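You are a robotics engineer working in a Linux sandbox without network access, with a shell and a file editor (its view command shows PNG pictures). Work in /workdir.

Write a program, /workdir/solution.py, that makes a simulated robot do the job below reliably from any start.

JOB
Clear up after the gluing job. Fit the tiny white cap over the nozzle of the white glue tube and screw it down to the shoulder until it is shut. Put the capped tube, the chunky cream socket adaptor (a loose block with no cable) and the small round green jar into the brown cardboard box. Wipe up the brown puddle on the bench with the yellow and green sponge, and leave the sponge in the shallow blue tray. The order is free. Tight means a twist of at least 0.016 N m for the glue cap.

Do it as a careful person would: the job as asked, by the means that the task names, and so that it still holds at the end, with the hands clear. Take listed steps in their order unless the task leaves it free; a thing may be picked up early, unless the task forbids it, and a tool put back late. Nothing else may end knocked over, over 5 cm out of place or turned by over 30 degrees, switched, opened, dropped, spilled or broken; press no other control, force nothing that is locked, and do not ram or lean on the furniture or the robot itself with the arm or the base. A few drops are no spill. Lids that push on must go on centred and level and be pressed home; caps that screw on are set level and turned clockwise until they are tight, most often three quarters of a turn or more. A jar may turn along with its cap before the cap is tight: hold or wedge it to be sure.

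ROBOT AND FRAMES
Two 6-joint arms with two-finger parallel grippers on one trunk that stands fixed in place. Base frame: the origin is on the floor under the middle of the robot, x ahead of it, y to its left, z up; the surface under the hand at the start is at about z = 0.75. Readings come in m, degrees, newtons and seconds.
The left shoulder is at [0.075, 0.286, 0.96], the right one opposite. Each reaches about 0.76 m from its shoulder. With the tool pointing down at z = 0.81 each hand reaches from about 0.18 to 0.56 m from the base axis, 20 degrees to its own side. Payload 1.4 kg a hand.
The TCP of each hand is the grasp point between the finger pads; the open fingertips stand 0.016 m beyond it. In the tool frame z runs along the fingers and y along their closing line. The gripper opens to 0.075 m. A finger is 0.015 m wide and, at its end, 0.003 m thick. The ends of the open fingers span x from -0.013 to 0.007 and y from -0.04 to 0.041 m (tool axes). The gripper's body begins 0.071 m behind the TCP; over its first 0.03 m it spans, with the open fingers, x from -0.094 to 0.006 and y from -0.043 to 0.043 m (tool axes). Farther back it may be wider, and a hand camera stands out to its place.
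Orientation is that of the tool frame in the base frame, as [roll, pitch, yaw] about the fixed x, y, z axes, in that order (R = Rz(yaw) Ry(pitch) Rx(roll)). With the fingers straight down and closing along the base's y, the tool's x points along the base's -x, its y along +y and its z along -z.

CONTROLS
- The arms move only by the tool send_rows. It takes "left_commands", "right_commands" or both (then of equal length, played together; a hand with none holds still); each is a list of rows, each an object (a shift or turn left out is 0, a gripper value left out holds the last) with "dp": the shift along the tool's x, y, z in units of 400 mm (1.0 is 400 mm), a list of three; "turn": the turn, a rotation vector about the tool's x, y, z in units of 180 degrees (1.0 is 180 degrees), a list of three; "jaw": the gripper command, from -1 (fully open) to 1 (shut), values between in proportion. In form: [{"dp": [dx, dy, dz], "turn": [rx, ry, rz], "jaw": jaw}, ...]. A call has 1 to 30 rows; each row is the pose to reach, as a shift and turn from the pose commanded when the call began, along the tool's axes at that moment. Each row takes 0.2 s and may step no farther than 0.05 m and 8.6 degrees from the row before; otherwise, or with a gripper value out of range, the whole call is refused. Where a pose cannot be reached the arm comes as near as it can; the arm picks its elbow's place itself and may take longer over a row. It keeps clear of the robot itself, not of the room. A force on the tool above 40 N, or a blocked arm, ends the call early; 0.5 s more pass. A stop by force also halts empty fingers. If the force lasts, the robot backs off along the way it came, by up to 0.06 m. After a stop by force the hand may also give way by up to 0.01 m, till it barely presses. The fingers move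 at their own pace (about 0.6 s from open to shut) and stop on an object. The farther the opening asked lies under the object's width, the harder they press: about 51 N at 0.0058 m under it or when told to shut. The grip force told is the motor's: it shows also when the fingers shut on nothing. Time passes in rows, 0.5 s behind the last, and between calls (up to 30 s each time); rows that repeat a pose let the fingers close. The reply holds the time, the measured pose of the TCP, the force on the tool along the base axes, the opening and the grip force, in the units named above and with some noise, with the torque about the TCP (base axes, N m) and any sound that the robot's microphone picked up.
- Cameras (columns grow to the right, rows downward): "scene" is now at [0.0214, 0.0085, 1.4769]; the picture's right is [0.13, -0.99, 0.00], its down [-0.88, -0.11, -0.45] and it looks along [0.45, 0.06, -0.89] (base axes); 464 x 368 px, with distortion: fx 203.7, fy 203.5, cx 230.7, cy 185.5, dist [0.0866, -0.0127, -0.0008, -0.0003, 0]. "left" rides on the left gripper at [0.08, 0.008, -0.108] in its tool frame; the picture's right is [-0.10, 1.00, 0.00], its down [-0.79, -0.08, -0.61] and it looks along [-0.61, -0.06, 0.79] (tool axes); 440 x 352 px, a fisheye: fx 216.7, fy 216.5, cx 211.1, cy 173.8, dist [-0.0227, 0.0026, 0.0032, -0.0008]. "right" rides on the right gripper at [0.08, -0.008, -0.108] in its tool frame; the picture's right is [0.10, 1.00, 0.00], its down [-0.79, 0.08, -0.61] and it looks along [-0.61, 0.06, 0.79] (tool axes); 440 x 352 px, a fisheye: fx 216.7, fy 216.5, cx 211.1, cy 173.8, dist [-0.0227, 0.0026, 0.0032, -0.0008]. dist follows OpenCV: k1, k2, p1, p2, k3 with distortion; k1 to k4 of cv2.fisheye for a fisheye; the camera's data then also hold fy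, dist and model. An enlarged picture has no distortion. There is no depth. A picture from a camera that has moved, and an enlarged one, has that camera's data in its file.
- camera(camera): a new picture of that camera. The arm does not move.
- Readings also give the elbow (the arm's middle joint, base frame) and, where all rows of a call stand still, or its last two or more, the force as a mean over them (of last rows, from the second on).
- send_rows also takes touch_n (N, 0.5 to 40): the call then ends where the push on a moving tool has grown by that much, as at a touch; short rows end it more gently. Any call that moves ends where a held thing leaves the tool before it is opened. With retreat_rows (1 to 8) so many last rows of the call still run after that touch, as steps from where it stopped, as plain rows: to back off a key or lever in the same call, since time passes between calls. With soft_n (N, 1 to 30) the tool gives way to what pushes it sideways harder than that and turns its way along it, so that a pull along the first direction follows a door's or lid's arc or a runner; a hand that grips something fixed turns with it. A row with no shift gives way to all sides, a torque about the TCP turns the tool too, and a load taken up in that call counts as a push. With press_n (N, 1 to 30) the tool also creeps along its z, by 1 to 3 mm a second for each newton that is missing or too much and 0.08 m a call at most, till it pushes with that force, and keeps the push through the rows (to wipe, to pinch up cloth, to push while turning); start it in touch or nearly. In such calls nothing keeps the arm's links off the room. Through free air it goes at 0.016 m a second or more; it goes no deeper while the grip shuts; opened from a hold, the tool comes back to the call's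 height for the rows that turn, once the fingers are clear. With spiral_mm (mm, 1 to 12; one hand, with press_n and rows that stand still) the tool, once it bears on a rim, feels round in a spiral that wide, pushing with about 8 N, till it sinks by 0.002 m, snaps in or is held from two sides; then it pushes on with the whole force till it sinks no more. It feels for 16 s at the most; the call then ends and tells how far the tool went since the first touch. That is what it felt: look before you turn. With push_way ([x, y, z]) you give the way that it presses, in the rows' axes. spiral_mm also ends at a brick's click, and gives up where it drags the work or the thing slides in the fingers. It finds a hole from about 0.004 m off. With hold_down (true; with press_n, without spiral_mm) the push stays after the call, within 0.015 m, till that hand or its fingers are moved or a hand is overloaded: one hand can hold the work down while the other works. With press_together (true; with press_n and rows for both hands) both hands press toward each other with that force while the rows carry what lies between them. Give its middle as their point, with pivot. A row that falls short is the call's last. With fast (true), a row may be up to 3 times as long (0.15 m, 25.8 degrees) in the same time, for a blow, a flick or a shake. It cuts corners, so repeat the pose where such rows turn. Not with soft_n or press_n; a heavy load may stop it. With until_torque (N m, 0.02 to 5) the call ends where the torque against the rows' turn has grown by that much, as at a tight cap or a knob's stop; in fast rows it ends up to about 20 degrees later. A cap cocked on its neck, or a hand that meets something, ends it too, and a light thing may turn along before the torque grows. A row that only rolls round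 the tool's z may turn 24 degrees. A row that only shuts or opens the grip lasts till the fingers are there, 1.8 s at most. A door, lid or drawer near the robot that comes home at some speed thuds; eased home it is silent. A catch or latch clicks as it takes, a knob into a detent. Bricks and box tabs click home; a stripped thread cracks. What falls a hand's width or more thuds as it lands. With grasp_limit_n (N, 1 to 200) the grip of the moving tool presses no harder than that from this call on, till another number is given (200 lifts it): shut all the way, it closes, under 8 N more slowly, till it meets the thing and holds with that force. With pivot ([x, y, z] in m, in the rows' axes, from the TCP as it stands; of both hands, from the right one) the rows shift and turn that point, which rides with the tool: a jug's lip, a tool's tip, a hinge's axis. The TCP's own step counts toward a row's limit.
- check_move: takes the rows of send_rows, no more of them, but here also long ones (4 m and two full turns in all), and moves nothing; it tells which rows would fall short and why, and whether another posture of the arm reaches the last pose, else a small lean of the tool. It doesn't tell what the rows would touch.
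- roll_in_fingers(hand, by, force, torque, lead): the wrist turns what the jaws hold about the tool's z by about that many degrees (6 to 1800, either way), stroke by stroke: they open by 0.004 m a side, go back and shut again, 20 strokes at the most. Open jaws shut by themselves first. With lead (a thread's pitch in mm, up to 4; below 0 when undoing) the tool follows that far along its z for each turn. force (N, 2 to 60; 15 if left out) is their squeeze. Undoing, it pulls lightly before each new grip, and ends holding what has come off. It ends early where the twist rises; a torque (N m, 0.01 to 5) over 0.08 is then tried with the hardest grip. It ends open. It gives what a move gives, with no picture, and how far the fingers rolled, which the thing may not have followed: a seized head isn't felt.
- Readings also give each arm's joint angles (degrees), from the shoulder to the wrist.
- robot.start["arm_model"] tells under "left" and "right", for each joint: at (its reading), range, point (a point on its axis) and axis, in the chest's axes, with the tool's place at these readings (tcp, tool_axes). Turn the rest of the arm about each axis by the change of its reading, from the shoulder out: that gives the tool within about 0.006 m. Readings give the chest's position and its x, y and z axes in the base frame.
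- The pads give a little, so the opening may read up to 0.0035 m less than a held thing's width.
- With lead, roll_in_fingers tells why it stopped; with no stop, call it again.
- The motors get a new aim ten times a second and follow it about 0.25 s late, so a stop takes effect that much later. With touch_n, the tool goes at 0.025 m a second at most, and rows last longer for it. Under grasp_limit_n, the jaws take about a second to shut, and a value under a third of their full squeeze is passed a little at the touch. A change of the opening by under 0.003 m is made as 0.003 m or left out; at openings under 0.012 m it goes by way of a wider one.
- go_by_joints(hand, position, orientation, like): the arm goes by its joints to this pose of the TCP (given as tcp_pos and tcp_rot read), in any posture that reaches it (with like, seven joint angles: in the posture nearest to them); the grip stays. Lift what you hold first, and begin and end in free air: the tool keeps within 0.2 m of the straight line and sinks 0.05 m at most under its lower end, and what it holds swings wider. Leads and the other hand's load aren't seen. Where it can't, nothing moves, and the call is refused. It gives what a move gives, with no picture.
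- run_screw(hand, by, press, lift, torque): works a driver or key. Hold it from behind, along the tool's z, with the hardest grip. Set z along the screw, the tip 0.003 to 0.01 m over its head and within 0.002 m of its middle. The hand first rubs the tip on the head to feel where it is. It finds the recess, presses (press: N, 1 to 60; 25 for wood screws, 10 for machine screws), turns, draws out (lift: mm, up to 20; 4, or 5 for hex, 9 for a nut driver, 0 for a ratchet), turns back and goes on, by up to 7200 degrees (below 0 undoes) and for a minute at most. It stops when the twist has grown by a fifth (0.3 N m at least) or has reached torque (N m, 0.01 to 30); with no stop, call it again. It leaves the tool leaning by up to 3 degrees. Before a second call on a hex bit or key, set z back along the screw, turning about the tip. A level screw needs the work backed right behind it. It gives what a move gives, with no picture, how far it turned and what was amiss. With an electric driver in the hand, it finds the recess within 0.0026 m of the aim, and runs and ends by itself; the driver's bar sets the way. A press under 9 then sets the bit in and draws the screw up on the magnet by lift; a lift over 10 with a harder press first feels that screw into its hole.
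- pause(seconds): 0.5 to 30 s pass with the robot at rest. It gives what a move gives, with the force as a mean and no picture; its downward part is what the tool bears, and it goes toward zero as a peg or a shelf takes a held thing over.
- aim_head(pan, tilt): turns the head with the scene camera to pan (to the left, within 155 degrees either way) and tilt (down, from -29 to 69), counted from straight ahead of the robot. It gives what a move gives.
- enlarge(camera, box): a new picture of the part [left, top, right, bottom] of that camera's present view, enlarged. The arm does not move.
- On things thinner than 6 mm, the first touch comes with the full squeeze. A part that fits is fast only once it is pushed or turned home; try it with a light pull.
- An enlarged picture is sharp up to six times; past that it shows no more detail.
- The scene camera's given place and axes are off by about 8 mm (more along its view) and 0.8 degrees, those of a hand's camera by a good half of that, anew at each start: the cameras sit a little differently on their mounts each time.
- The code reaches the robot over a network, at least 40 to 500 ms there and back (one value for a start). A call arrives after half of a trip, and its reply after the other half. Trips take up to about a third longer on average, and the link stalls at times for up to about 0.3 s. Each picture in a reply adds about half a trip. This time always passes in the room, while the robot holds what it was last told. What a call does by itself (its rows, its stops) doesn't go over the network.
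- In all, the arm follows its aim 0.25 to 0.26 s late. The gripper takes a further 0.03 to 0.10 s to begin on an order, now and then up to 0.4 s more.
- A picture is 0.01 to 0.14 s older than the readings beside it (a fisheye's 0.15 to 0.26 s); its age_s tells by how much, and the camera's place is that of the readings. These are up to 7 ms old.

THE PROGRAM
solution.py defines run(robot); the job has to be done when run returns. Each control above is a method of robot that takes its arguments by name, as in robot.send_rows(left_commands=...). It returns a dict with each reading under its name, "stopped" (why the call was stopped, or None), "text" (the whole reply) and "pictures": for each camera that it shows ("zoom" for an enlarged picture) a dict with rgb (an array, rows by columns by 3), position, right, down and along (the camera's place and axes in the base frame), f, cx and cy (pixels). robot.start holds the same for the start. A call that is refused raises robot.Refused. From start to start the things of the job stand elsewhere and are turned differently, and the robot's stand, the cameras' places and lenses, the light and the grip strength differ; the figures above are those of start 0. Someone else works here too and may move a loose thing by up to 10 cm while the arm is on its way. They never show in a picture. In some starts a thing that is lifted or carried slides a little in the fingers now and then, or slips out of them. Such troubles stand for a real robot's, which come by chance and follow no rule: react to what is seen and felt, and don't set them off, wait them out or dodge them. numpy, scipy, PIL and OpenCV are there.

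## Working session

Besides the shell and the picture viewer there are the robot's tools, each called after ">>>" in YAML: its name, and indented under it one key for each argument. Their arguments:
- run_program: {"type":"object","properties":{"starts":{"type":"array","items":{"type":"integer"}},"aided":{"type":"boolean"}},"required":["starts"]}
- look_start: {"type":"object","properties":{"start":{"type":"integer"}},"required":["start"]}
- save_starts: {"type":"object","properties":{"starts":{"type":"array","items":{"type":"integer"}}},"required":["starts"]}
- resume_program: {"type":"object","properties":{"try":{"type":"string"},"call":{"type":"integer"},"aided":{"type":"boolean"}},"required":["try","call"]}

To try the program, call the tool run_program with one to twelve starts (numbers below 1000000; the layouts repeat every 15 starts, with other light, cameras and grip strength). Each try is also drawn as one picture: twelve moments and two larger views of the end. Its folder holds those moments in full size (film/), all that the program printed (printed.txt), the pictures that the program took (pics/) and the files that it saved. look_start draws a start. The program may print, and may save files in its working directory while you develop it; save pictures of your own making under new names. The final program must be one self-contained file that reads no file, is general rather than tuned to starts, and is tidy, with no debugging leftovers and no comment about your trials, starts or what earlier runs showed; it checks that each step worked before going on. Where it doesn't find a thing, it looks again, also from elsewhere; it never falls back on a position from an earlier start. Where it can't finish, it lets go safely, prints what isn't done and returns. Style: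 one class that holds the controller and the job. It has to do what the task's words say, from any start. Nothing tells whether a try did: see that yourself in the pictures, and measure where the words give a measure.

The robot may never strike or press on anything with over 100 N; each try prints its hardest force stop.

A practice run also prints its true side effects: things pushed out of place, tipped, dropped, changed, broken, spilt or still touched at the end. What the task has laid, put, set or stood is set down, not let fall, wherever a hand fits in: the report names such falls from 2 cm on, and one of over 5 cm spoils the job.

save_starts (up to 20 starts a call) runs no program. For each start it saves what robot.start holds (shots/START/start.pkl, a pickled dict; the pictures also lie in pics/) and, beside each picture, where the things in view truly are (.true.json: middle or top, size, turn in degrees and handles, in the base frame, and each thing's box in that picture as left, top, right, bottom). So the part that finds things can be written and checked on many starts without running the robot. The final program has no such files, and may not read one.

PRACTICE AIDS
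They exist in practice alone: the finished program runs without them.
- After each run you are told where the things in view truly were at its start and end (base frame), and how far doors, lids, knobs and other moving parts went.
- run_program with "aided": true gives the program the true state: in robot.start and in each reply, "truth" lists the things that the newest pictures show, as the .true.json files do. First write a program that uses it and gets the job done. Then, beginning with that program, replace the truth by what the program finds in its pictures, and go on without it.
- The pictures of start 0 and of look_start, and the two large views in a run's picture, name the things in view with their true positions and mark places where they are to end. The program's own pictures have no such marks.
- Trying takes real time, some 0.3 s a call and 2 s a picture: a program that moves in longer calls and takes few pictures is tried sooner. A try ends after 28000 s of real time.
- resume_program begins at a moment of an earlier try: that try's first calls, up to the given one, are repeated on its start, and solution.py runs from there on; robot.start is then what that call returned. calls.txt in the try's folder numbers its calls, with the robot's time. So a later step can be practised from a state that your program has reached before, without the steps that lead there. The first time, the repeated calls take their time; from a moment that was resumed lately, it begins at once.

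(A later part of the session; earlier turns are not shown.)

```bash
cd /workdir/dev; cat p1_core.py p2_fing.py
```

```text
class Job:
    def __init__(self, robot):
        self.robot = robot
        self.state = dict(robot.start)
        self.command = {hand: self.reading(hand) for hand in HANDS}
        self.jaw = {hand: -1.0 for hand in HANDS}
        self.offset = {hand: (np.zeros(3), np.eye(3)) for hand in HANDS}
        self.lag = {hand: JOINT_LAG for hand in HANDS}
        self.arm = {hand: self.arm_model(hand) for hand in HANDS}
        self.eye = {hand: make_view(robot.start['pictures'][hand]) for hand in HANDS}
        self.mount = {}
        for hand, view in self.eye.items():
            pos, rot = self.reading(hand)
            self.mount[hand] = (rot.T @ (view.pos - pos), rot.T @ view.rot)
        self.sift = cv2.SIFT_create(contrastThreshold=0.01)
        self.sightings = {hand: [] for hand in HANDS}
        self.head = None
        self.gauged = False
        self.stirred = False
        self.things = {}
        self.packed = {}
        self.to_turn = None
        self.tight = False
        self.attempts, self.failures = Counter(), Counter()
        self.daring = 0
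        self.load = {hand: None for hand in HANDS}

    # ---- arms

    def call(self, control, **arguments):
        if self.stirred and arguments.get('camera') in HANDS:  # a hand's pictures are older than its readings
            self.robot.pause(seconds=0.5)
        reply = getattr(self.robot, control)(**arguments)
        self.state.update(reply)
        self.stirred = control in ('send_rows', 'go_by_joints')
        return reply

    def reading(self, hand):
        rot = Rotation.from_euler('xyz', self.state[hand + '_tcp_rot'], degrees=True).as_matrix()
        return np.array(self.state[hand + '_tcp_pos'], float), rot

    def pose(self, hand):
        """Where the tool is in the working frame."""
        (pos, rot), (shift, twist) = self.reading(hand), self.offset[hand]
        return pos + shift, rot @ twist

    def as_read(self, hand, pos, rot):
        shift, twist = self.offset[hand]
        return np.asarray(pos, float) - shift, rot @ twist.T

    def width(self, hand):
        return self.state[hand + '_width']

    def arm_model(self, hand):
        model, chest = self.state['arm_model'][hand], np.array(self.state['chest position'])
        at, limits, points, axes = (np.delete(np.array(model[key]), 2, 0) for key in ('at', 'range', 'point', 'axis'))
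        limits = limits + (1.5, -1.5)
        limits[2, 0] = 30.0  # a straighter elbow is hard to steer
        return SimpleNamespace(at=np.radians(at), limits=np.radians(limits), points=points + chest, axes=unit(axes),
                               pos=model['tcp'] + chest,
                               rot=Rotation.from_matrix(np.array(model['tool_axes']).T).as_matrix())

    def forward(self, hand, angles):
        """The tool's position and rotation, and each joint's point and axis, for one or many sets of angles."""
        arm, points, axes = self.arm[hand], [], []
        steps = rotation((angles - arm.at)[..., None] * arm.axes)
        rot, shift = np.broadcast_to(np.eye(3), angles.shape[:-1] + (3, 3)), 0.0
        for joint, (point, axis) in enumerate(zip(arm.points, arm.axes)):
            points.append(rot @ point + shift)
            axes.append(rot @ axis)
            rot = rot @ steps[..., joint, :, :]
            shift = points[-1] - rot @ point
        return rot @ arm.pos + shift, rot @ arm.rot, np.stack(points, -2), np.stack(axes, -2)

    def inverse(self, hand, pos, rot, angles):
        """Joint angles, near the given ones, at which the tool reads so or as nearly as can be, and whether it does."""
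        low, high = np.minimum(self.arm[hand].limits[:, 0], angles), np.maximum(self.arm[hand].limits[:, 1], angles)
        for _ in range(25):
            at, now, points, axes = self.forward(hand, angles)
            error = np.concatenate([pos - at, 0.07 * rotvec(rot @ np.swapaxes(now, -1, -2))], -1)[..., None]
            reached = np.linalg.norm(error, axis=(-2, -1)) < 3e-5
            if reached.all():
                break
            effect = np.concatenate([np.cross(axes, at[..., None, :] - points), 0.07 * axes], -1)
            for _ in range(3):  # joints that would pass their limits are left out
                step = np.linalg.solve(effect @ np.swapaxes(effect, -1, -2) + 1e-5 * np.eye(6), effect @ error)[..., 0]
                effect[np.where(step < 0, angles <= low, angles >= high)] = 0
            step *= 0.5 / np.maximum(np.abs(step).max(-1, keepdims=True), 0.5)
            angles = np.clip(angles + step, low, high)
        return angles, reached

    def solve(self, hand, pos, rot):
        """Joint angles for one or many working-frame poses, and whether each is within reach."""
        pos, rot = self.as_read(hand, pos, rot)
        out = pos - 0.2 * rot[..., 2] - 0.044 * rot[..., 0] - self.arm[hand].points[0]
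        bearing = np.arctan2(out[..., 1], out[..., 0])
        roll = (bearing - np.arctan2(rot[..., 1, 1], rot[..., 0, 1]) + 1.5 * np.pi) % (2 * np.pi) - np.pi
        seed = np.radians([0, 45, 80, 45, 90, 0]) + np.zeros(bearing.shape + (6,))
        mirror = self.arm[hand].axes[0, 2]
        seed[..., 0], seed[..., 5] = mirror * bearing, mirror * np.clip(roll, -2, 2)
        return self.inverse(hand, pos, rot, seed)

    def angles(self, hand):
        """The joint angles at which the arm's model gives the tool's reading."""
        return self.inverse(hand, *self.reading(hand), np.radians(np.delete(self.state[hand + '_joint angles'], 2)))[0]

    def flaws(self, hand, angles):
        """How the tool's place and turn change with each of the errors in DOUBT."""
        pos, rot, points, axes = self.forward(hand, angles)
        none, each = np.zeros((3, 3)), np.eye(3)
        return np.block([[np.cross(axes, pos - points).T, each, none, none], [axes.T, none, each, rot]])

    def expect(self, hand, angles):
        """Sets the hand's offset to what its sightings so far foretell at these joint angles."""
        effects, seen = [np.diag(1 / DOUBT)], [np.zeros(len(DOUBT))]
        for then, error in self.sightings[hand]:
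            weight = np.repeat([500, 170], 3) / (0.3 + np.linalg.norm(angles - then))
            effects.append(self.flaws(hand, then) * weight[:, None])
            seen.append(error * weight)
        error = self.flaws(hand, angles) @ np.linalg.lstsq(np.concatenate(effects), np.concatenate(seen), rcond=None)[0]
        self.offset[hand] = error[:3], rotation(error[3:] @ self.forward(hand, angles)[1])

    def play(self, hand, path, **options):
        """Sends a hand along a list of (position, rotation, jaw), given as readings. Tells whether a torque ended it."""
        for first in range(0, len(path), 30):
            (origin, axes), part = self.command[hand], path[first:first + 30]
            rows = [dict(dp=(axes.T @ (pos - origin) / 0.4).tolist(), turn=(rotvec(axes.T @ rot) / np.pi).tolist(),
                         jaw=float(jaw)) for pos, rot, jaw in part]
            reply = self.call('send_rows', **{hand + '_commands': rows}, **options)
            short = 'out of reach' in reply['text'] and 'row %d:' % len(rows) in reply['text']
            self.command[hand], self.jaw[hand] = self.reading(hand) if short else part[-1][:2], part[-1][2]
            if reply['stopped']:
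                self.command = {each: self.reading(each) for each in HANDS}
            if reply['stopped'] and 'until_torque' in options:
                return 'torque' in reply['stopped']
            if reply['stopped']:
                raise RuntimeError('the %s hand stopped: %s' % (hand, reply['stopped']))
        return False

    # ---- cameras

    def zoom(self, camera, box):
        return make_view(self.call('enlarge', camera=camera, box=[int(round(v)) for v in box])['pictures']['zoom'])

    def head_zoom(self, points):
        """An enlarged head picture that holds these points."""
        uv = project(self.head, points)
        middle, half = (uv.min(0) + uv.max(0)) / 2, max(np.ptp(uv, axis=0).max() / 2, 38)
        size = np.array(self.head.rgb.shape[1::-1])
        view = self.zoom('scene', np.r_[np.maximum(middle - half, 0), np.minimum(middle + half, size)])
        return placed(view, self.head.pos, view.rot)

    def hand_view(self, hand, target, half):
        """An enlarged picture of a hand's camera round a point, placed in the working frame."""
        whole = placed(self.eye[hand], *self.camera_pose(hand))
        size = np.array(whole.rgb.shape[1::-1])
        middle = np.clip(project(whole, target), half, size - half)
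        return placed(self.zoom(hand, np.r_[middle - half, middle + half]), *self.camera_pose(hand))

    def camera_pose(self, hand):
        (pos, rot), (place, axes) = self.pose(hand), self.mount[hand]
        return pos + rot @ place, rot @ axes

    def register(self, hand, view):
        """Corrects the hand's pose, and the view's with it, by the bench marks that the view shows."""
        image, seen = top_view(view)
        if seen.sum() < 5000:
            return False
        keys, descriptors = self.sift.detectAndCompute(gray(image), cv2.erode(np.uint8(seen), np.ones((7, 7))))
        if len(keys) < 20:
            return False
        points = plan_points([key.pt for key in keys])
        near = np.flatnonzero(((self.landmarks > points.min(0) - 0.04) & (self.landmarks < points.max(0) + 0.04)).all(1))
        pairs = cv2.BFMatcher().knnMatch(descriptors, self.descriptors[near], k=2)
        pairs = np.array([(p[0].queryIdx, near[p[0].trainIdx]) for p in pairs
                          if len(p) == 2 and p[0].distance < 0.85 * p[1].distance]).reshape(-1, 2).astype(int)
        points, marks = points[pairs[:, 0]], self.landmarks[pairs[:, 1]]
        close = np.linalg.norm(points - marks, axis=1) < 0.06
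        if close.sum() < 20:
            return False
        points, marks = points[close], marks[close]
        agree = cv2.findHomography(points[:, :2], marks[:, :2], cv2.RANSAC, 0.0009)[1].ravel() > 0
        if agree.sum() < 20:
            return False
        local, marks = (points[agree] - view.pos) @ view.rot, marks[agree]

        def misfit(change):
            ray = local @ (cv2.Rodrigues(change[3:])[0] @ view.rot).T
            pos = view.pos + change[:3]
            hit = pos + ray * (BENCH - pos[2]) / ray[:, 2:]
            return np.r_[(hit - marks)[:, :2].ravel() / 0.0004, change[:3] / 0.01, change[3:] / 0.05]

        change = optimize.least_squares(misfit, np.zeros(6), loss='soft_l1', x_scale=0.01).x
        if np.linalg.norm(change[:3]) > 0.055 or np.linalg.norm(change[3:]) > 0.2 or np.median(np.abs(misfit(change))) > 1.5:
            return False
        view.pos, view.rot = view.pos + change[:3], cv2.Rodrigues(change[3:])[0] @ view.rot
        (place, axes), (pos, rot) = self.mount[hand], self.reading(hand)
        tool = view.rot @ axes.T
        self.offset[hand] = (view.pos - tool @ place - pos, rot.T @ tool)
        self.sightings[hand].append((self.angles(hand), np.r_[self.offset[hand][0], rotvec(tool @ rot.T)]))
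        self.matched = int(agree.sum())
        return True

    def fit_fingers(self, hand, view):
        """The shift of the hand's camera, in tool axes, that lays the fingertips' outline onto the picture."""
        points, outward = [], []
        for sign in (1, -1):
            face = np.array([0.0, sign * (self.width(hand) / 2 + 0.0001), TIP])
            for first, last, normal in (((6.5, 0, 0), (-3, 0, 0), (0, -1, 0)),
                                        ((7.1, 0.3, 0), (7.1, 1.0, 0), (1, 0, 0)),
                                        ((7.6, 1.3, 0), (7.6, 2.1, 0), (1, 0, 0)),
                                        ((6.8, 3.15, 0), (5.5, 3.8, 0), (0.45, 0.9, 0))):
                points.append(face + np.linspace(first, last, 8) * (0.001, 0.001 * sign, 0.001))
                outward += [np.multiply(normal, (1, sign, 1))] * 8
        points, outward = np.concatenate(points), np.array(outward)
        view, shift = placed(view, *self.mount[hand]), np.zeros(3)
        for gap, spread, count in ((0.0012, 0.004, 1500), (0.0004, 0.0007, 300)):
            image = log_gray(view, gap * 2000)
            shift, quality = search(lambda s: np.tanh(contrast(view, image, points - s[:, None], outward, gap) / 0.6).mean(1),
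                                    shift, [spread] * 3, count=count)
        return shift, quality

    def survey(self):
        """Parks the arms, makes the top view of the bench and finds the things and the free room in it."""
        for hand in HANDS:
            self.park(hand)
        if self.head is None:
            self.call('aim_head', pan=0, tilt=58)
            self.head = make_view(self.call('camera', camera='scene')['pictures']['scene'])
        image, edges = None, np.linspace(AREA[2], AREA[3], 4)
        for index in (0, 2, 1):
            tile, seen = top_view(self.head_zoom([(x, y, BENCH) for x in (AREA[0] + 0.04, AREA[1]) for y in edges[index:index + 2]]))
            image = tile if image is None else np.where(seen[..., None], tile, image)
        self.plan = overhead(image, self.head.pos)
        cap = self.things.get('cap')
        self.find_things()
        bare = bare_bench(self.plan) * (1 - covered(self.plan, self.things))
        self.room = cv2.distanceTransform(bare, cv2.DIST_L2, 3) * PIXEL
        keys, self.descriptors = self.sift.detectAndCompute(gray(image), bare)
        self.landmarks = plan_points([key.pt for key in keys])
        self.boldness = np.array([key.response for key in keys]) ** 2
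        dark = cv2.morphologyEx(np.uint8(tones(self.plan)[..., 2] < -0.8), cv2.MORPH_OPEN, np.ones((45, 45)))
        dark[round((AREA[1] - 0.5) / PIXEL):] = 0
        dark[np.maximum(likeness(self.plan, 'card'), likeness(self.plan, 'moss')) + likeness(self.plan, 'blue') > 0.3] = 0
        self.to_tall = cv2.distanceTransform(1 - cv2.morphologyEx(dark, cv2.MORPH_OPEN, np.ones((31, 31))), cv2.DIST_L2, 3) * PIXEL
        if not self.tight:
            self.find_cap(self.plan, self.room > 0.006, cap)
        self.find_puddle(bare)

    def find_things(self):
        old = self.things
        self.things = {name: thing for name in THINGS for thing in [locate(self.plan, name, old.get(name))] if thing}
        if 'box' in old and 'box' in self.things:
            self.things['box'].yaw -= 180 * round((self.things['box'].yaw - old['box'].yaw) / 180)
        sponge, tube = self.things.get('sponge'), self.things.get('tube')
        if sponge:
            tray = fit_parts(self.plan, 'tray', sponge.pos, sponge.yaw, 1 - np.float32(covered(self.plan, {'sponge': sponge})))
            if tray.match > max(LEAST_MATCH['tray'], getattr(self.things.get('tray'), 'match', 0)):
                self.things['tray'] = tray
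        adaptor = self.things.get('adaptor')
        if tube and 'adaptor' not in self.packed:
            raised = self.head.pos + (tube.pos - self.head.pos) * (1 - SIZE['adaptor'][2] / (self.head.pos[2] - BENCH))
            if not adaptor or np.linalg.norm((raised - adaptor.pos)[:2]) < 0.025:
                tube = self.things['tube'] = fit_thing(self.plan, 'tube', raised, tube.yaw)
                self.things['adaptor'] = SimpleNamespace(pos=np.r_[tube.pos[:2], BENCH], yaw=tube.yaw)
        for name in CARGO:
            self.note_packing(name)
        self.place_packed()

    def inside(self, name, container):
        """Whether a thing lies within the walls of the box or the tray."""
        if name not in self.things or container not in self.things:
            return False
        thing, around = self.things[name], self.things[container]
        points = (thing.pos + footprint(name) @ turn(UP, thing.yaw).T - around.pos) @ turn(UP, around.yaw)
        return bool((np.abs(points) < np.array(SIZE[container]) / 2 + 0.002)[:, :2].all())

    def note_packing(self, name):
        thing, box = self.things.get(name), self.things.get('box')
        if self.inside(name, 'box'):
            self.packed[name] = (thing.pos - box.pos) @ turn(UP, box.yaw), thing.yaw - box.yaw
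        elif thing and box and getattr(thing, 'match', 0) > LEAST_MATCH[name] + 0.15:
            self.packed.pop(name, None)

    def place_packed(self):
        box = self.things.get('box')
        for name, (pos, yaw) in self.packed.items() if box else ():
            self.things[name] = SimpleNamespace(pos=box.pos + turn(UP, box.yaw) @ pos, yaw=box.yaw + yaw)

    def find_cap(self, plan, mask, old=None):
        fits = [fit_round(plan, CAP_STANDING, pos, UP, (0.004, 0.004, 0), 0, (0.0015, 0.0008))
                for pos in specks(plan, mask, 14) + ([old.pos] if old else [])]
        pos, _, match = max(fits, key=lambda fit: fit[2])
        if match > 0.72:
            self.things['cap'] = SimpleNamespace(pos=pos, yaw=0.0, match=match)

    def find_puddle(self, bare):
        """Notes the points of the brown patches that lie on the bench and are wider than its stains."""
        wet = (likeness(self.plan, 'brown') > 0.5) * (1 - covered(self.plan, self.things))
        labels, count = ndimage.label(cv2.morphologyEx(wet, cv2.MORPH_OPEN, np.ones((7, 7))))
        self.puddle = np.zeros((0, 3))
        for label in range(1, count + 1):
            patch = np.uint8(labels == label)
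            border = cv2.dilate(patch, np.ones((25, 25))) > cv2.dilate(patch, np.ones((13, 13)))
            if bare[border].mean() > 0.6:
                self.puddle = np.r_[self.puddle, plan_points(np.argwhere(patch)[:, ::-1])]

    def look(self, hand, target=None):
        """A picture of the hand's camera, whole or enlarged round a point, by which the hand's pose is corrected."""
        if target is None:
            view = placed(make_view(self.call('camera', camera=hand)['pictures'][hand]), *self.camera_pose(hand))
        else:
            view = self.hand_view(hand, target, 130)
        self.register(hand, view)
        return view

    def calibrate(self, hand):
        """Finds where the hand's camera sits, by the fingertips against a free part of the bench that is rich in marks."""
        grid = plan_points(np.argwhere(self.room[::25, ::25] > 0.03)[:, ::-1] * 25)
        marks = (np.linalg.norm(grid[:, None, :2] - self.landmarks[:, :2], axis=-1) < 0.06) @ self.boldness
        behind = np.min([sample(self.room, plan_pixels(grid + (0.035, side, 0))[None])[0] for side in (-0.04, 0.04)], 0)
        cost = self.strain(hand, grid + UP * 0.022, np.broadcast_to(DOWN, (len(grid), 3, 3)), 0.07, rise=0.04)
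        cost -= 100 * np.minimum(behind, 0.02) + 12 * np.minimum(marks / marks.max(), 0.4)
        for _ in range(4):
            spot = grid[cost.argmin()]
            self.travel(hand, spot + UP * 0.06, DOWN, 0.05)
            self.grip(hand, 0.05)
            shift, match = self.fit_fingers(hand, self.hand_view(hand, self.pose(hand)[0], 75))
            if match > 0.6:
                self.mount[hand] = (self.mount[hand][0] + shift, self.mount[hand][1])
                if self.register(hand, self.hand_view(hand, spot, 130)):
                    return spot
            cost += 3 * (np.linalg.norm(grid - spot, axis=1) < 0.05)
        raise RuntimeError('the %s hand could not be located' % hand)

    def gauge(self, hand):
        """Corrects the head camera's height, which sets the scale of the top view, by a light touch of the bench."""
        spot = self.calibrate(hand)
        self.glide(hand, (spot + UP * 0.03, DOWN), step=0.015)
        self.glide(hand, (spot + UP * 0.005, DOWN), step=0.005)
        view = self.hand_view(hand, spot, 130)
        located, (pos, rot) = self.register(hand, view), self.pose(hand)
        self.lift(hand)
        if not located:
            raise RuntimeError('the %s hand could not be located' % hand)
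        tips = (pos + hand_points(self.width(hand))[:4] @ rot.T)[:, 2].min() - 0.001
        scale = np.clip((view.pos[2] - tips) / (view.pos[2] - BENCH), 0.96, 1.04)
        self.head.pos = np.r_[self.head.pos[:2], BENCH + (self.head.pos[2] - BENCH) * scale]
        self.sightings[hand], self.gauged = [], True
```

```bash
cd /workdir/dev; cat p3_move.py p4_plan.py p5_hand.py p6_wipe.py
```

```text
    # ---- moves

    def spaced(self, start, rows, step):
        """The rows, with more of them between any that lie too far apart."""
        path, (origin, axes) = [], start
        for pos, rot, jaw in rows:
            spin = rotvec(rot @ axes.T)
            count = int(max(np.linalg.norm(pos - origin) / step, np.degrees(np.linalg.norm(spin)) / 8.4)) + 1
            path += [(origin + (pos - origin) * part, rotation(spin * part) @ axes, jaw) for part in np.arange(1, count + 1) / count]
            origin, axes = pos, rot
        return path

    def led(self, hand, angles, change, deadband):
        """The reading to aim at for this change of the joints, each led by the lag that its friction causes."""
        return self.forward(hand, angles + change + self.lag[hand] * np.clip(change / deadband, -1, 1) + JOINT_SAG)[:2]

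    def glide(self, hand, *poses, step=0.03, opening=None, **options):
        """Goes through these working-frame poses in straight lines."""
        jaw = self.jaw[hand] if opening is None else 1 - 2 * opening / FULL_OPENING
        rows, last = [], self.angles(hand)
        for pos, rot, _ in self.spaced(self.reading(hand), [(*self.as_read(hand, *pose), jaw) for pose in poses], step):
            angles, _ = self.inverse(hand, pos, rot, last)
            rows.append((*self.led(hand, last, angles - last, 0.002), jaw))
            last = angles
        return self.play(hand, self.spaced(self.command[hand], rows, 0.048), **options)

    def trim(self, hand, pos, point=(0, 0, 0), across=0.0006, along=0.0015):
        """Brings a point of the tool to a place with the shoulder and the wrist, which stick less than the elbow."""
        for _ in range(6):
            now, rot = self.pose(hand)
            error = (pos - now) @ rot - point
            if np.linalg.norm(error[:2]) < across and abs(error[2]) < along:
                break
            angles, change = self.angles(hand), np.zeros(6)
            at, _, points, axes = self.forward(hand, angles)
            effect = rot.T @ np.cross(axes, at + rot @ point - points).T
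            used, rows = ([3, 4], [0, 1]) if abs(error[2]) < along else ([1, 3, 4], [0, 1, 2])
            change[used] = np.clip(np.linalg.solve(effect[np.ix_(rows, used)], error[rows]), -0.04, 0.04)
            self.play(hand, self.spaced(self.command[hand], [(*self.led(hand, angles, change, 0.001), self.jaw[hand])], 0.048))
            short = (angles + change - self.angles(hand)) * np.sign(change) * (np.abs(change) > 0.001)
            self.lag[hand] = np.clip(self.lag[hand] + 0.4 * short, 0, 1.6 * JOINT_LAG)

    def grip(self, hand, opening, force=None):
        row = (*self.command[hand], 1 - 2 * min(opening / FULL_OPENING, 1))
        self.play(hand, [row] * 3, **({} if force is None else {'grasp_limit_n': force}))

    def travel(self, hand, pos, rot, opening=None):
        """Goes to a pose along a line in joint space, high enough that hand and load clear what stands on the way."""
        first, last, (shift, twist) = self.angles(hand), self.solve(hand, pos, rot)[0], self.offset[hand]
        parts = np.linspace(0, 1, int(np.abs(last - first).max() / 0.13) + 3)
        way, rots = self.forward(hand, first + (last - first) * parts[:, None])[:2]
        way, rots, body, load = way + shift, rots @ twist, hand_points(FULL_OPENING), self.load[hand]
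        if load:
            body = np.r_[body, (footprint(load.name) - UP * (slack(load.name) - 0.012) - load.pos) @ load.rot]
        body = body @ np.swapaxes(rots, 1, 2)
        floor = (self.ground(way[:, None] + body, load and load.name) + 0.028 - body[..., 2]).max()
        way[:, 2] = np.maximum(way[0, 2] + (way[-1, 2] - way[0, 2]) * parts, floor)
        self.glide(hand, *[(way[0], rots[0])] * 2, *zip(way, rots), step=0.04)
        self.expect(hand, last)
        self.glide(hand, (pos, rot), opening=opening)
        self.check_load(hand)

    def lift(self, hand):
        """Opens fingers that hold no load, and rises a little."""
        if not self.load[hand] and self.jaw[hand] > 0.9:
            self.grip(hand, self.width(hand) + 0.015)
        pos, rot = self.pose(hand)
        self.glide(hand, (np.r_[pos[:2], min(pos[2] + 0.04, 1.0)], rot), step=0.015)

    def park(self, hand):
        """Takes a hand out of the head's view, and lets its aim start afresh from there."""
        pos, rot = PARK[hand]
        if np.linalg.norm(self.pose(hand)[0] - pos) > 0.04:
            if self.head is None:
                self.glide(hand, (pos, rot), step=0.04)
            else:
                self.travel(hand, pos, rot)
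            self.command[hand] = self.reading(hand)
            self.call('go_by_joints', hand=hand, position=self.state[hand + '_tcp_pos'],
                      orientation=self.state[hand + '_tcp_rot'], like=self.state[hand + '_joint angles'])

    # ---- planning

    def ground(self, points, ignore):
        """The height of what stands under each point or near it."""
        height = BENCH + 0.14 * (sample(self.to_tall, plan_pixels(points)) < 0.02)
        for name, thing in self.things.items():
            beyond = np.abs((points - thing.pos) @ turn(UP, thing.yaw)) - np.array(SIZE[name]) / 2
            near = (beyond[..., :2].max(-1) < 0.025) & (name != ignore)
            height = np.maximum(height, near * (thing.pos[2] + SIZE[name][2]))
        return height

    def clearance(self, points, ignore=()):
        """How far each set of points stays from the things on the bench."""
        gaps = [block_distance(points, name, thing) for name, thing in self.things.items() if name not in ignore]
        tall = sample(self.to_tall, plan_pixels(points))
        return np.min(gaps + [np.hypot(tall, np.maximum(points[..., 2] - BENCH - 0.14, 0))], 0).min(-1)

    def strain(self, hand, pos, rot, opening, ignore=(), rise=0.07):
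        """Cost of working at each of these poses: it grows near other things and near the limits of the joints."""
        cost = 0.0
        for lift in (0, rise):
            angles, reached = self.solve(hand, pos + UP * lift, rot)
            room = np.degrees(np.abs(self.arm[hand].limits - angles[..., None]).min(-1))
            cost = cost + np.where(reached, 0, 100) + (np.maximum([7, 7, 26, 7, 7, 14] - room, 0) ** 2).sum(-1) / 500
        points = pos[..., None, :] + hand_points(opening) @ np.swapaxes(rot, -1, -2)
        gap = np.minimum(self.clearance(points, ignore), points[..., -24:, 2].min(-1) - BENCH)
        return cost + (np.maximum(0.02 - gap, 0) / 0.01) ** 3

    def holds(self, name, upright):
        """Tool poses that take a thing, in the thing's frame, and the cost of their lean."""
        yaws = np.arange(0, 360, 20) if name in ('jar', 'cap') else (0,) if upright and name == 'tube' else (0, 180)
        leans = ((0,), (0,)) if upright else (np.arange(-32, 33, 8), (-8, -4, 0, 4, 8))
        shifts = {'sponge': [0 * UP, 0.01 * UP], 'tube': [0 * UP, (-0.03, 0, 0), (0.02, 0, 0)]}.get(name, [0 * UP])
        shifts = np.array(shifts[:1] if upright else shifts)
        yaw, pitch, roll, shift = (grid.ravel() for grid in np.meshgrid(yaws, *leans, range(len(shifts))))
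        rot = turn(UP, yaw) @ DOWN @ turn((1, 0, 0), roll) @ turn((0, 1, 0), pitch)
        lowest = (hand_points(SIZE[name][1])[:4] @ np.swapaxes(rot, 1, 2))[..., 2].min(-1)
        pos = (GRIPS[name].along, 0, 0) + shifts[shift] + UP * (GRIPS[name].height - lowest)[:, None]
        return pos, rot, (pitch / 20) ** 2 + (roll / 7) ** 2 + 2.5 * (shift > 0)

    def best_holds(self, hand, name, upright=False):
        """A few good holds on a thing where it lies, the best first."""
        thing, (pos, rot, cost) = self.things[name], self.holds(name, upright)
        ignore = (name, 'adaptor') if thing.pos[2] > BENCH + 0.02 else (name,)
        cost = cost + self.strain(hand, *carried(thing.pos, thing.yaw, pos, rot), GRIPS[name].opening, ignore)
        return [SimpleNamespace(name=name, pos=pos[k], rot=rot[k], cost=cost[k]) for k in np.argsort(cost)[:20]]

    def best_place(self, hand, hold, places):
        """The best of the places (positions, turns, costs) for a thing that is held so, with the cost."""
        pos, yaw, cost = places
        opening = GRIPS[hold.name].most + 0.005
        ignore = (hold.name, 'tray') if hold.name == 'sponge' else (hold.name,)
        cost = cost + self.strain(hand, *carried(pos, yaw, hold.pos, hold.rot), opening, ignore)
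        return SimpleNamespace(pos=pos[cost.argmin()], yaw=yaw[cost.argmin()], cost=cost.min())

    def best_hold(self, hand, name, places):
        """The hold that serves best both to take a thing and to set it at one of the places."""
        holds = self.best_holds(hand, name)
        for hold in holds:
            hold.cost += self.best_place(hand, hold, places).cost
        return min(holds, key=lambda hold: hold.cost)

    def roomy(self, name, pos, yaws, margin):
        """All pairs of these positions and turns at which a thing fits, with their outlines and a cost for tight ones."""
        pos, yaw = np.repeat(pos, len(yaws), 0), np.tile(yaws, len(pos))
        points = pos[:, None] + footprint(name) @ np.swapaxes(turn(UP, yaw), 1, 2) + UP * 0.008
        gap = self.clearance(points, (name,))
        fits = gap > min(0.006, gap.max() - 0.002)
        return pos[fits], yaw[fits], points[fits], (np.maximum(margin - gap[fits], 0) / 0.008) ** 2

    def bench_places(self, name, near):
        """Free places on the bare bench, the nearer to a point the better."""
        grid = plan_points(np.argwhere(self.room[::25, ::25] > SIZE[name][1] / 2 + 0.008)[:, ::-1] * 25)
        grid = grid[np.argsort(np.linalg.norm(grid - near, axis=1))[:160]]
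        pos, yaw, points, cost = self.roomy(name, grid, np.arange(0, 360, 30.0), 0.03)
        edge = sample(self.room, plan_pixels(points)).min(-1)
        cost = cost + (np.maximum(0.02 - edge, 0) / 0.008) ** 2 + 4 * np.linalg.norm(pos - near, axis=1)
        best = np.argsort(cost)[:900]
        return pos[best], yaw[best], cost[best]

    def box_places(self, name):
        """Free places on the floor of the box, the farther from its middle the better, which leaves room for more."""
        box = self.things['box']
        local = np.array([(x, y, 0.003) for x in np.linspace(-0.063, 0.063, 15) for y in np.linspace(-0.048, 0.048, 13)])
        yaws = box.yaw + np.arange(0, 360, 30 if name == 'jar' else 90)
        pos, yaw, points, cost = self.roomy(name, box.pos + local @ turn(UP, box.yaw).T, yaws, 0.016)
        inside = (np.abs((points - box.pos) @ turn(UP, box.yaw))[..., :2] < np.array(SIZE['box'][:2]) / 2).all((1, 2))
        return pos, yaw, cost + 100 * ~inside - 12 * np.linalg.norm(pos - box.pos, axis=1)

    def tray_places(self):
        tray = self.things['tray']
        return np.array([tray.pos + UP * 0.002] * 2), tray.yaw + np.array([0, 180]), np.zeros(2)

    # ---- taking and setting down

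    def check_load(self, hand):
        load = self.load[hand]
        if load and not GRIPS[load.name].least < self.width(hand) < GRIPS[load.name].most:
            raise RuntimeError('the %s is not held well' % load.name)

    def sight(self, hand, name):
        """Checks with the hand's camera that a thing is still where it was, and notes its exact place."""
        old = self.things[name]
        view = self.look(hand, old.pos + UP * SIZE[name][2] / 2)
        if name == 'cap':
            pos, _, match = fit_round(self.hand_view(hand, old.pos, 40), CAP_STANDING, old.pos, UP, (0.003, 0.003, 0), 0,
                                      scale=0.06)
            new = SimpleNamespace(pos=pos, yaw=old.yaw, match=match)
        else:
            new = fit_thing(view, name, old.pos, old.yaw)
            new.yaw = old.yaw if name == 'jar' else new.yaw
        moved = np.linalg.norm(new.pos - old.pos)
        near, lenience = (0.002, 0.6) if name == 'cap' else (0.003, 0.35)
        if new.match < LEAST_MATCH[name] * (lenience if moved < near else 1) or moved > 0.012:
            raise RuntimeError('the %s is not where it was' % name)
        self.things[name] = new
        return new

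    def pick(self, hand, hold):
        """Takes a thing with this hold and lifts it a little."""
        name, opening, force = hold.name, GRIPS[hold.name].opening, GRIPS[hold.name].force
        if hold.cost > self.daring:
            raise RuntimeError('the %s hand has no way to take the %s' % (hand, name))
        if not self.sightings[hand]:
            self.calibrate(hand)
        thing = self.things[name]
        pos, rot = carried(thing.pos, thing.yaw, hold.pos, hold.rot)
        self.travel(hand, pos + UP * 0.07, rot, opening)
        thing = self.sight(hand, name)
        pos, rot = carried(thing.pos, thing.yaw, hold.pos, hold.rot)
        self.glide(hand, (pos + UP * (SIZE[name][2] + 0.006), rot), step=0.02)
        thing = self.sight(hand, name)
        pos, rot = carried(thing.pos, thing.yaw, hold.pos, hold.rot)
        self.glide(hand, (pos + UP * (SIZE[name][2] + 0.003), rot), (pos + UP * 0.002, rot), step=0.012)
        if np.linalg.norm(self.pose(hand)[0] - pos) > 0.011:
            raise RuntimeError('something is in the way at the %s' % name)
        for rise in (0, 0.004):  # fingers that stay too wide have caught what lies under the thing
            self.trim(hand, pos + UP * (rise + 0.003 * (name == 'tube')), across=0.0006 if name == 'cap' else 0.0015)
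            if name == 'tube' and not rise:  # it is widest so low down that the fingertips must rest on what it lies on
                self.glide(hand, (pos - UP * 0.006, rot), step=0.004)
            self.grip(hand, 0, force)
            if self.width(hand) < GRIPS[name].most:
                break
            self.grip(hand, opening)
        if not GRIPS[name].least < self.width(hand) < GRIPS[name].most:
            raise RuntimeError('the fingers have missed the %s' % name)
        pos, rot = self.pose(hand)
        level, closing = turn(UP, thing.yaw), hold.rot[:, 1]
        local = (pos - thing.pos) @ level
        self.load[hand] = SimpleNamespace(name=name, pos=local - closing * ((local - hold.pos) @ closing), rot=level.T @ rot,
                                          home=np.r_[thing.pos[:2], BENCH])
        self.packed.pop(name, None)
        self.glide(hand, (pos + UP * 0.025, rot), step=0.012)
        self.check_load(hand)

    def put(self, hand, place):
        """Sets the hand's load down at a place, lets go and rises."""
        load = self.load[hand]
        pos, rot = carried(place.pos, place.yaw, load.pos, load.rot)
        self.glide(hand, (np.r_[pos[:2], self.pose(hand)[0][2]], rot), (pos + UP * 0.015, rot), step=0.02)
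        self.glide(hand, (pos, rot), step=0.006)
        self.check_load(hand)
        if self.pose(hand)[0][2] - pos[2] > slack(load.name) + 0.008:
            raise RuntimeError('something is in the way under the %s' % load.name)
        self.grip(hand, GRIPS[load.name].most + 0.005)
        self.things[load.name], self.load[hand] = SimpleNamespace(pos=place.pos, yaw=place.yaw), None
        pos, rot = self.pose(hand)
        for rise in (0.013, 0.022) if load.name == 'sponge' else ():  # the fingers can open wide only above the tray's rim
            self.glide(hand, (pos + UP * rise, rot), step=0.006)
            self.grip(hand, FULL_OPENING)
            if self.width(hand) > FULL_OPENING - 0.002:
                break
            self.grip(hand, GRIPS['sponge'].most + 0.005)
        self.glide(hand, (pos + UP * 0.075, rot), step=0.015)

    def put_on_bench(self, hand, places):
        load = self.load[hand]
        place = self.best_place(hand, load, places)
        pos, rot = carried(place.pos, place.yaw, load.pos, load.rot)
        self.travel(hand, pos + UP * 0.025, rot)
        self.look(hand, place.pos)
        self.put(hand, place)

    def unhidden(self, hand, view):
        """The mask of the part of a hand's picture that neither the hand nor its load hides."""
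        (pos, rot), load = self.pose(hand), self.load[hand]
        block = pos + (corners(load.name, ORIGIN) - load.pos) @ load.rot @ rot.T
        hidden = np.uint8(likeness(view, 'black') > 0.5)
        cv2.fillConvexPoly(hidden, cv2.convexHull(np.int32(project(view, (block[:, None] + block) / 2)).reshape(-1, 2)), 1)
        return 1 - np.float32(cv2.dilate(hidden, np.ones((9, 9)), borderType=cv2.BORDER_CONSTANT, borderValue=1))

    def sight_container(self, hand, name):
        """Finds the box or the tray past the hand's load, where it was or round about there."""
        old, view = self.things[name], self.look(hand)
        seen, steps = self.unhidden(hand, view), np.linspace(-0.08, 0.08, 5)
        fits = [fit_parts(view, name, old.pos + (x, y, 0), old.yaw, seen) for x in steps for y in steps]
        new = max(fits, key=lambda fit: fit.match - np.linalg.norm(fit.pos - old.pos))
        if new.match < LEAST_MATCH[name]:
            raise RuntimeError('the %s is not where it was' % name)
        self.things[name] = new
        self.place_packed()
        return new

    def put_into(self, hand, container, places):
        """Sets the hand's load down in the box or the tray, wherever that has got to."""
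        load = self.load[hand]
        for _ in range(4):
            old, place = self.things[container], self.best_place(hand, load, places())
            if place.cost > 30:
                break
            pos, rot = carried(place.pos, place.yaw, load.pos, load.rot)
            over, height = old.pos - 0.022 * rot[:, 0], pos[2] + SIZE[container][2] + slack(load.name) + 0.008
            if container == 'box':  # only an upright hand sees enough of its rim
                height, rot = height + 0.04 * np.hypot(*rot[:2, 2]), frame(-UP, rot[:, 0])
                over = old.pos + 0.012 * rot[:, 0]
            self.travel(hand, np.r_[over[:2], height], rot)
            new = self.sight_container(hand, container)
            if np.linalg.norm(new.pos - old.pos) < 0.015 and abs(new.yaw - old.yaw) < 8:
                place.pos = new.pos + turn(UP, new.yaw - old.yaw) @ (place.pos - old.pos)
                place.yaw += new.yaw - old.yaw
                return self.put(hand, place)
        raise RuntimeError('the %s cannot be set into the %s' % (load.name, container))

    def within_reach(self, hand, name, upright=False):
        """Whether the hand can take a thing where it lies. If not, either hand moves it to where it can."""
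        hold = self.best_holds(hand, name, upright)[0]
        if hold.cost < 2.2:
            return True
        pos, yaw, cost = self.bench_places(name, np.r_[self.things[name].pos[:2], BENCH])
        taking = [self.strain(hand, *carried(pos, yaw, *local), GRIPS[name].opening, (name,))
                  for local in list(zip(*self.holds(name, True)[:2]))[:2]]
        cost = cost + 2 * np.min(taking, 0)
        best = np.argsort(cost)[:250]
        places = pos[best], yaw[best], cost[best]
        holds = {helper: self.best_hold(helper, name, places) for helper in HANDS}
        helper = min(HANDS, key=lambda helper: holds[helper].cost)
        if hold.cost < min(holds[helper].cost, 10):
            return True
        self.pick(helper, holds[helper])
        self.put_on_bench(helper, places)
        return False

    def pack(self, name):
        """Puts a thing into the box."""
        if not self.load['left']:
            if not self.within_reach('left', name):
                return
            self.pick('left', self.best_hold('left', name, self.box_places(name)))
        self.put_into('left', 'box', lambda: self.box_places(name))
        self.note_packing(name)

    # ---- wiping

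    def strokes(self, hold):
        """The sponge's turn and the corners of a loop along which it covers the puddle, with the cost."""
        yaws = np.arange(0, 360, 15.0)
        level = turn(UP, yaws)
        local = self.puddle @ level
        low, high = local.min(1), local.max(1)
        reach = np.maximum((high - low) / 2 - (0.032, 0.0, 0.0), (0.005, 0.03, 0.0))
        loop = ((low + high)[:, None] / 2 + reach[:, None] * [(-1, -1, 0), (-1, 1, 0), (1, 1, 0), (1, -1, 0)]) @ np.swapaxes(level, 1, 2)
        points = loop[:, :, None] + (footprint('sponge') @ np.swapaxes(level, 1, 2))[:, None] + UP * 0.008
        cost = self.strain('right', *carried(loop, np.repeat(yaws[:, None], 4, 1), hold.pos, hold.rot), 0.05, ('sponge',), 0.03)
        cost = (cost + (np.maximum(0.03 - self.clearance(points, ('sponge',)), 0) / 0.012) ** 3).max(1)
        return yaws[cost.argmin()], loop[cost.argmin()], cost.min()

    def wipe(self):
        holds = self.best_holds('right', 'sponge')
        for hold in holds:
            hold.cost += self.strokes(hold)[2] + self.best_place('right', hold, self.tray_places()).cost
        self.pick('right', min(holds, key=lambda hold: hold.cost))
        load = self.load['right']
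        yaw, loop, cost = self.strokes(load)
        if cost > 20:
            raise RuntimeError('there is no room to wipe')
        way, rot = carried(loop, yaw, load.pos, load.rot)
        self.travel('right', way[0] + UP * 0.02, rot)
        self.look('right', loop.mean(0))
        self.glide('right', (way[0] - UP * 0.004, rot), step=0.008)
        self.glide('right', *[(pos - UP * 0.005, rot) for pos in [*way[1:], way[0]] * 4], step=0.016)
        self.glide('right', (way[0] + UP * 0.025, rot), step=0.012)
        self.check_load('right')
        self.put_sponge_away()

    def put_sponge_away(self):
        if not self.load['right']:
            self.pick('right', self.best_hold('right', 'sponge', self.tray_places()))
        self.put_into('right', 'tray', self.tray_places)
```

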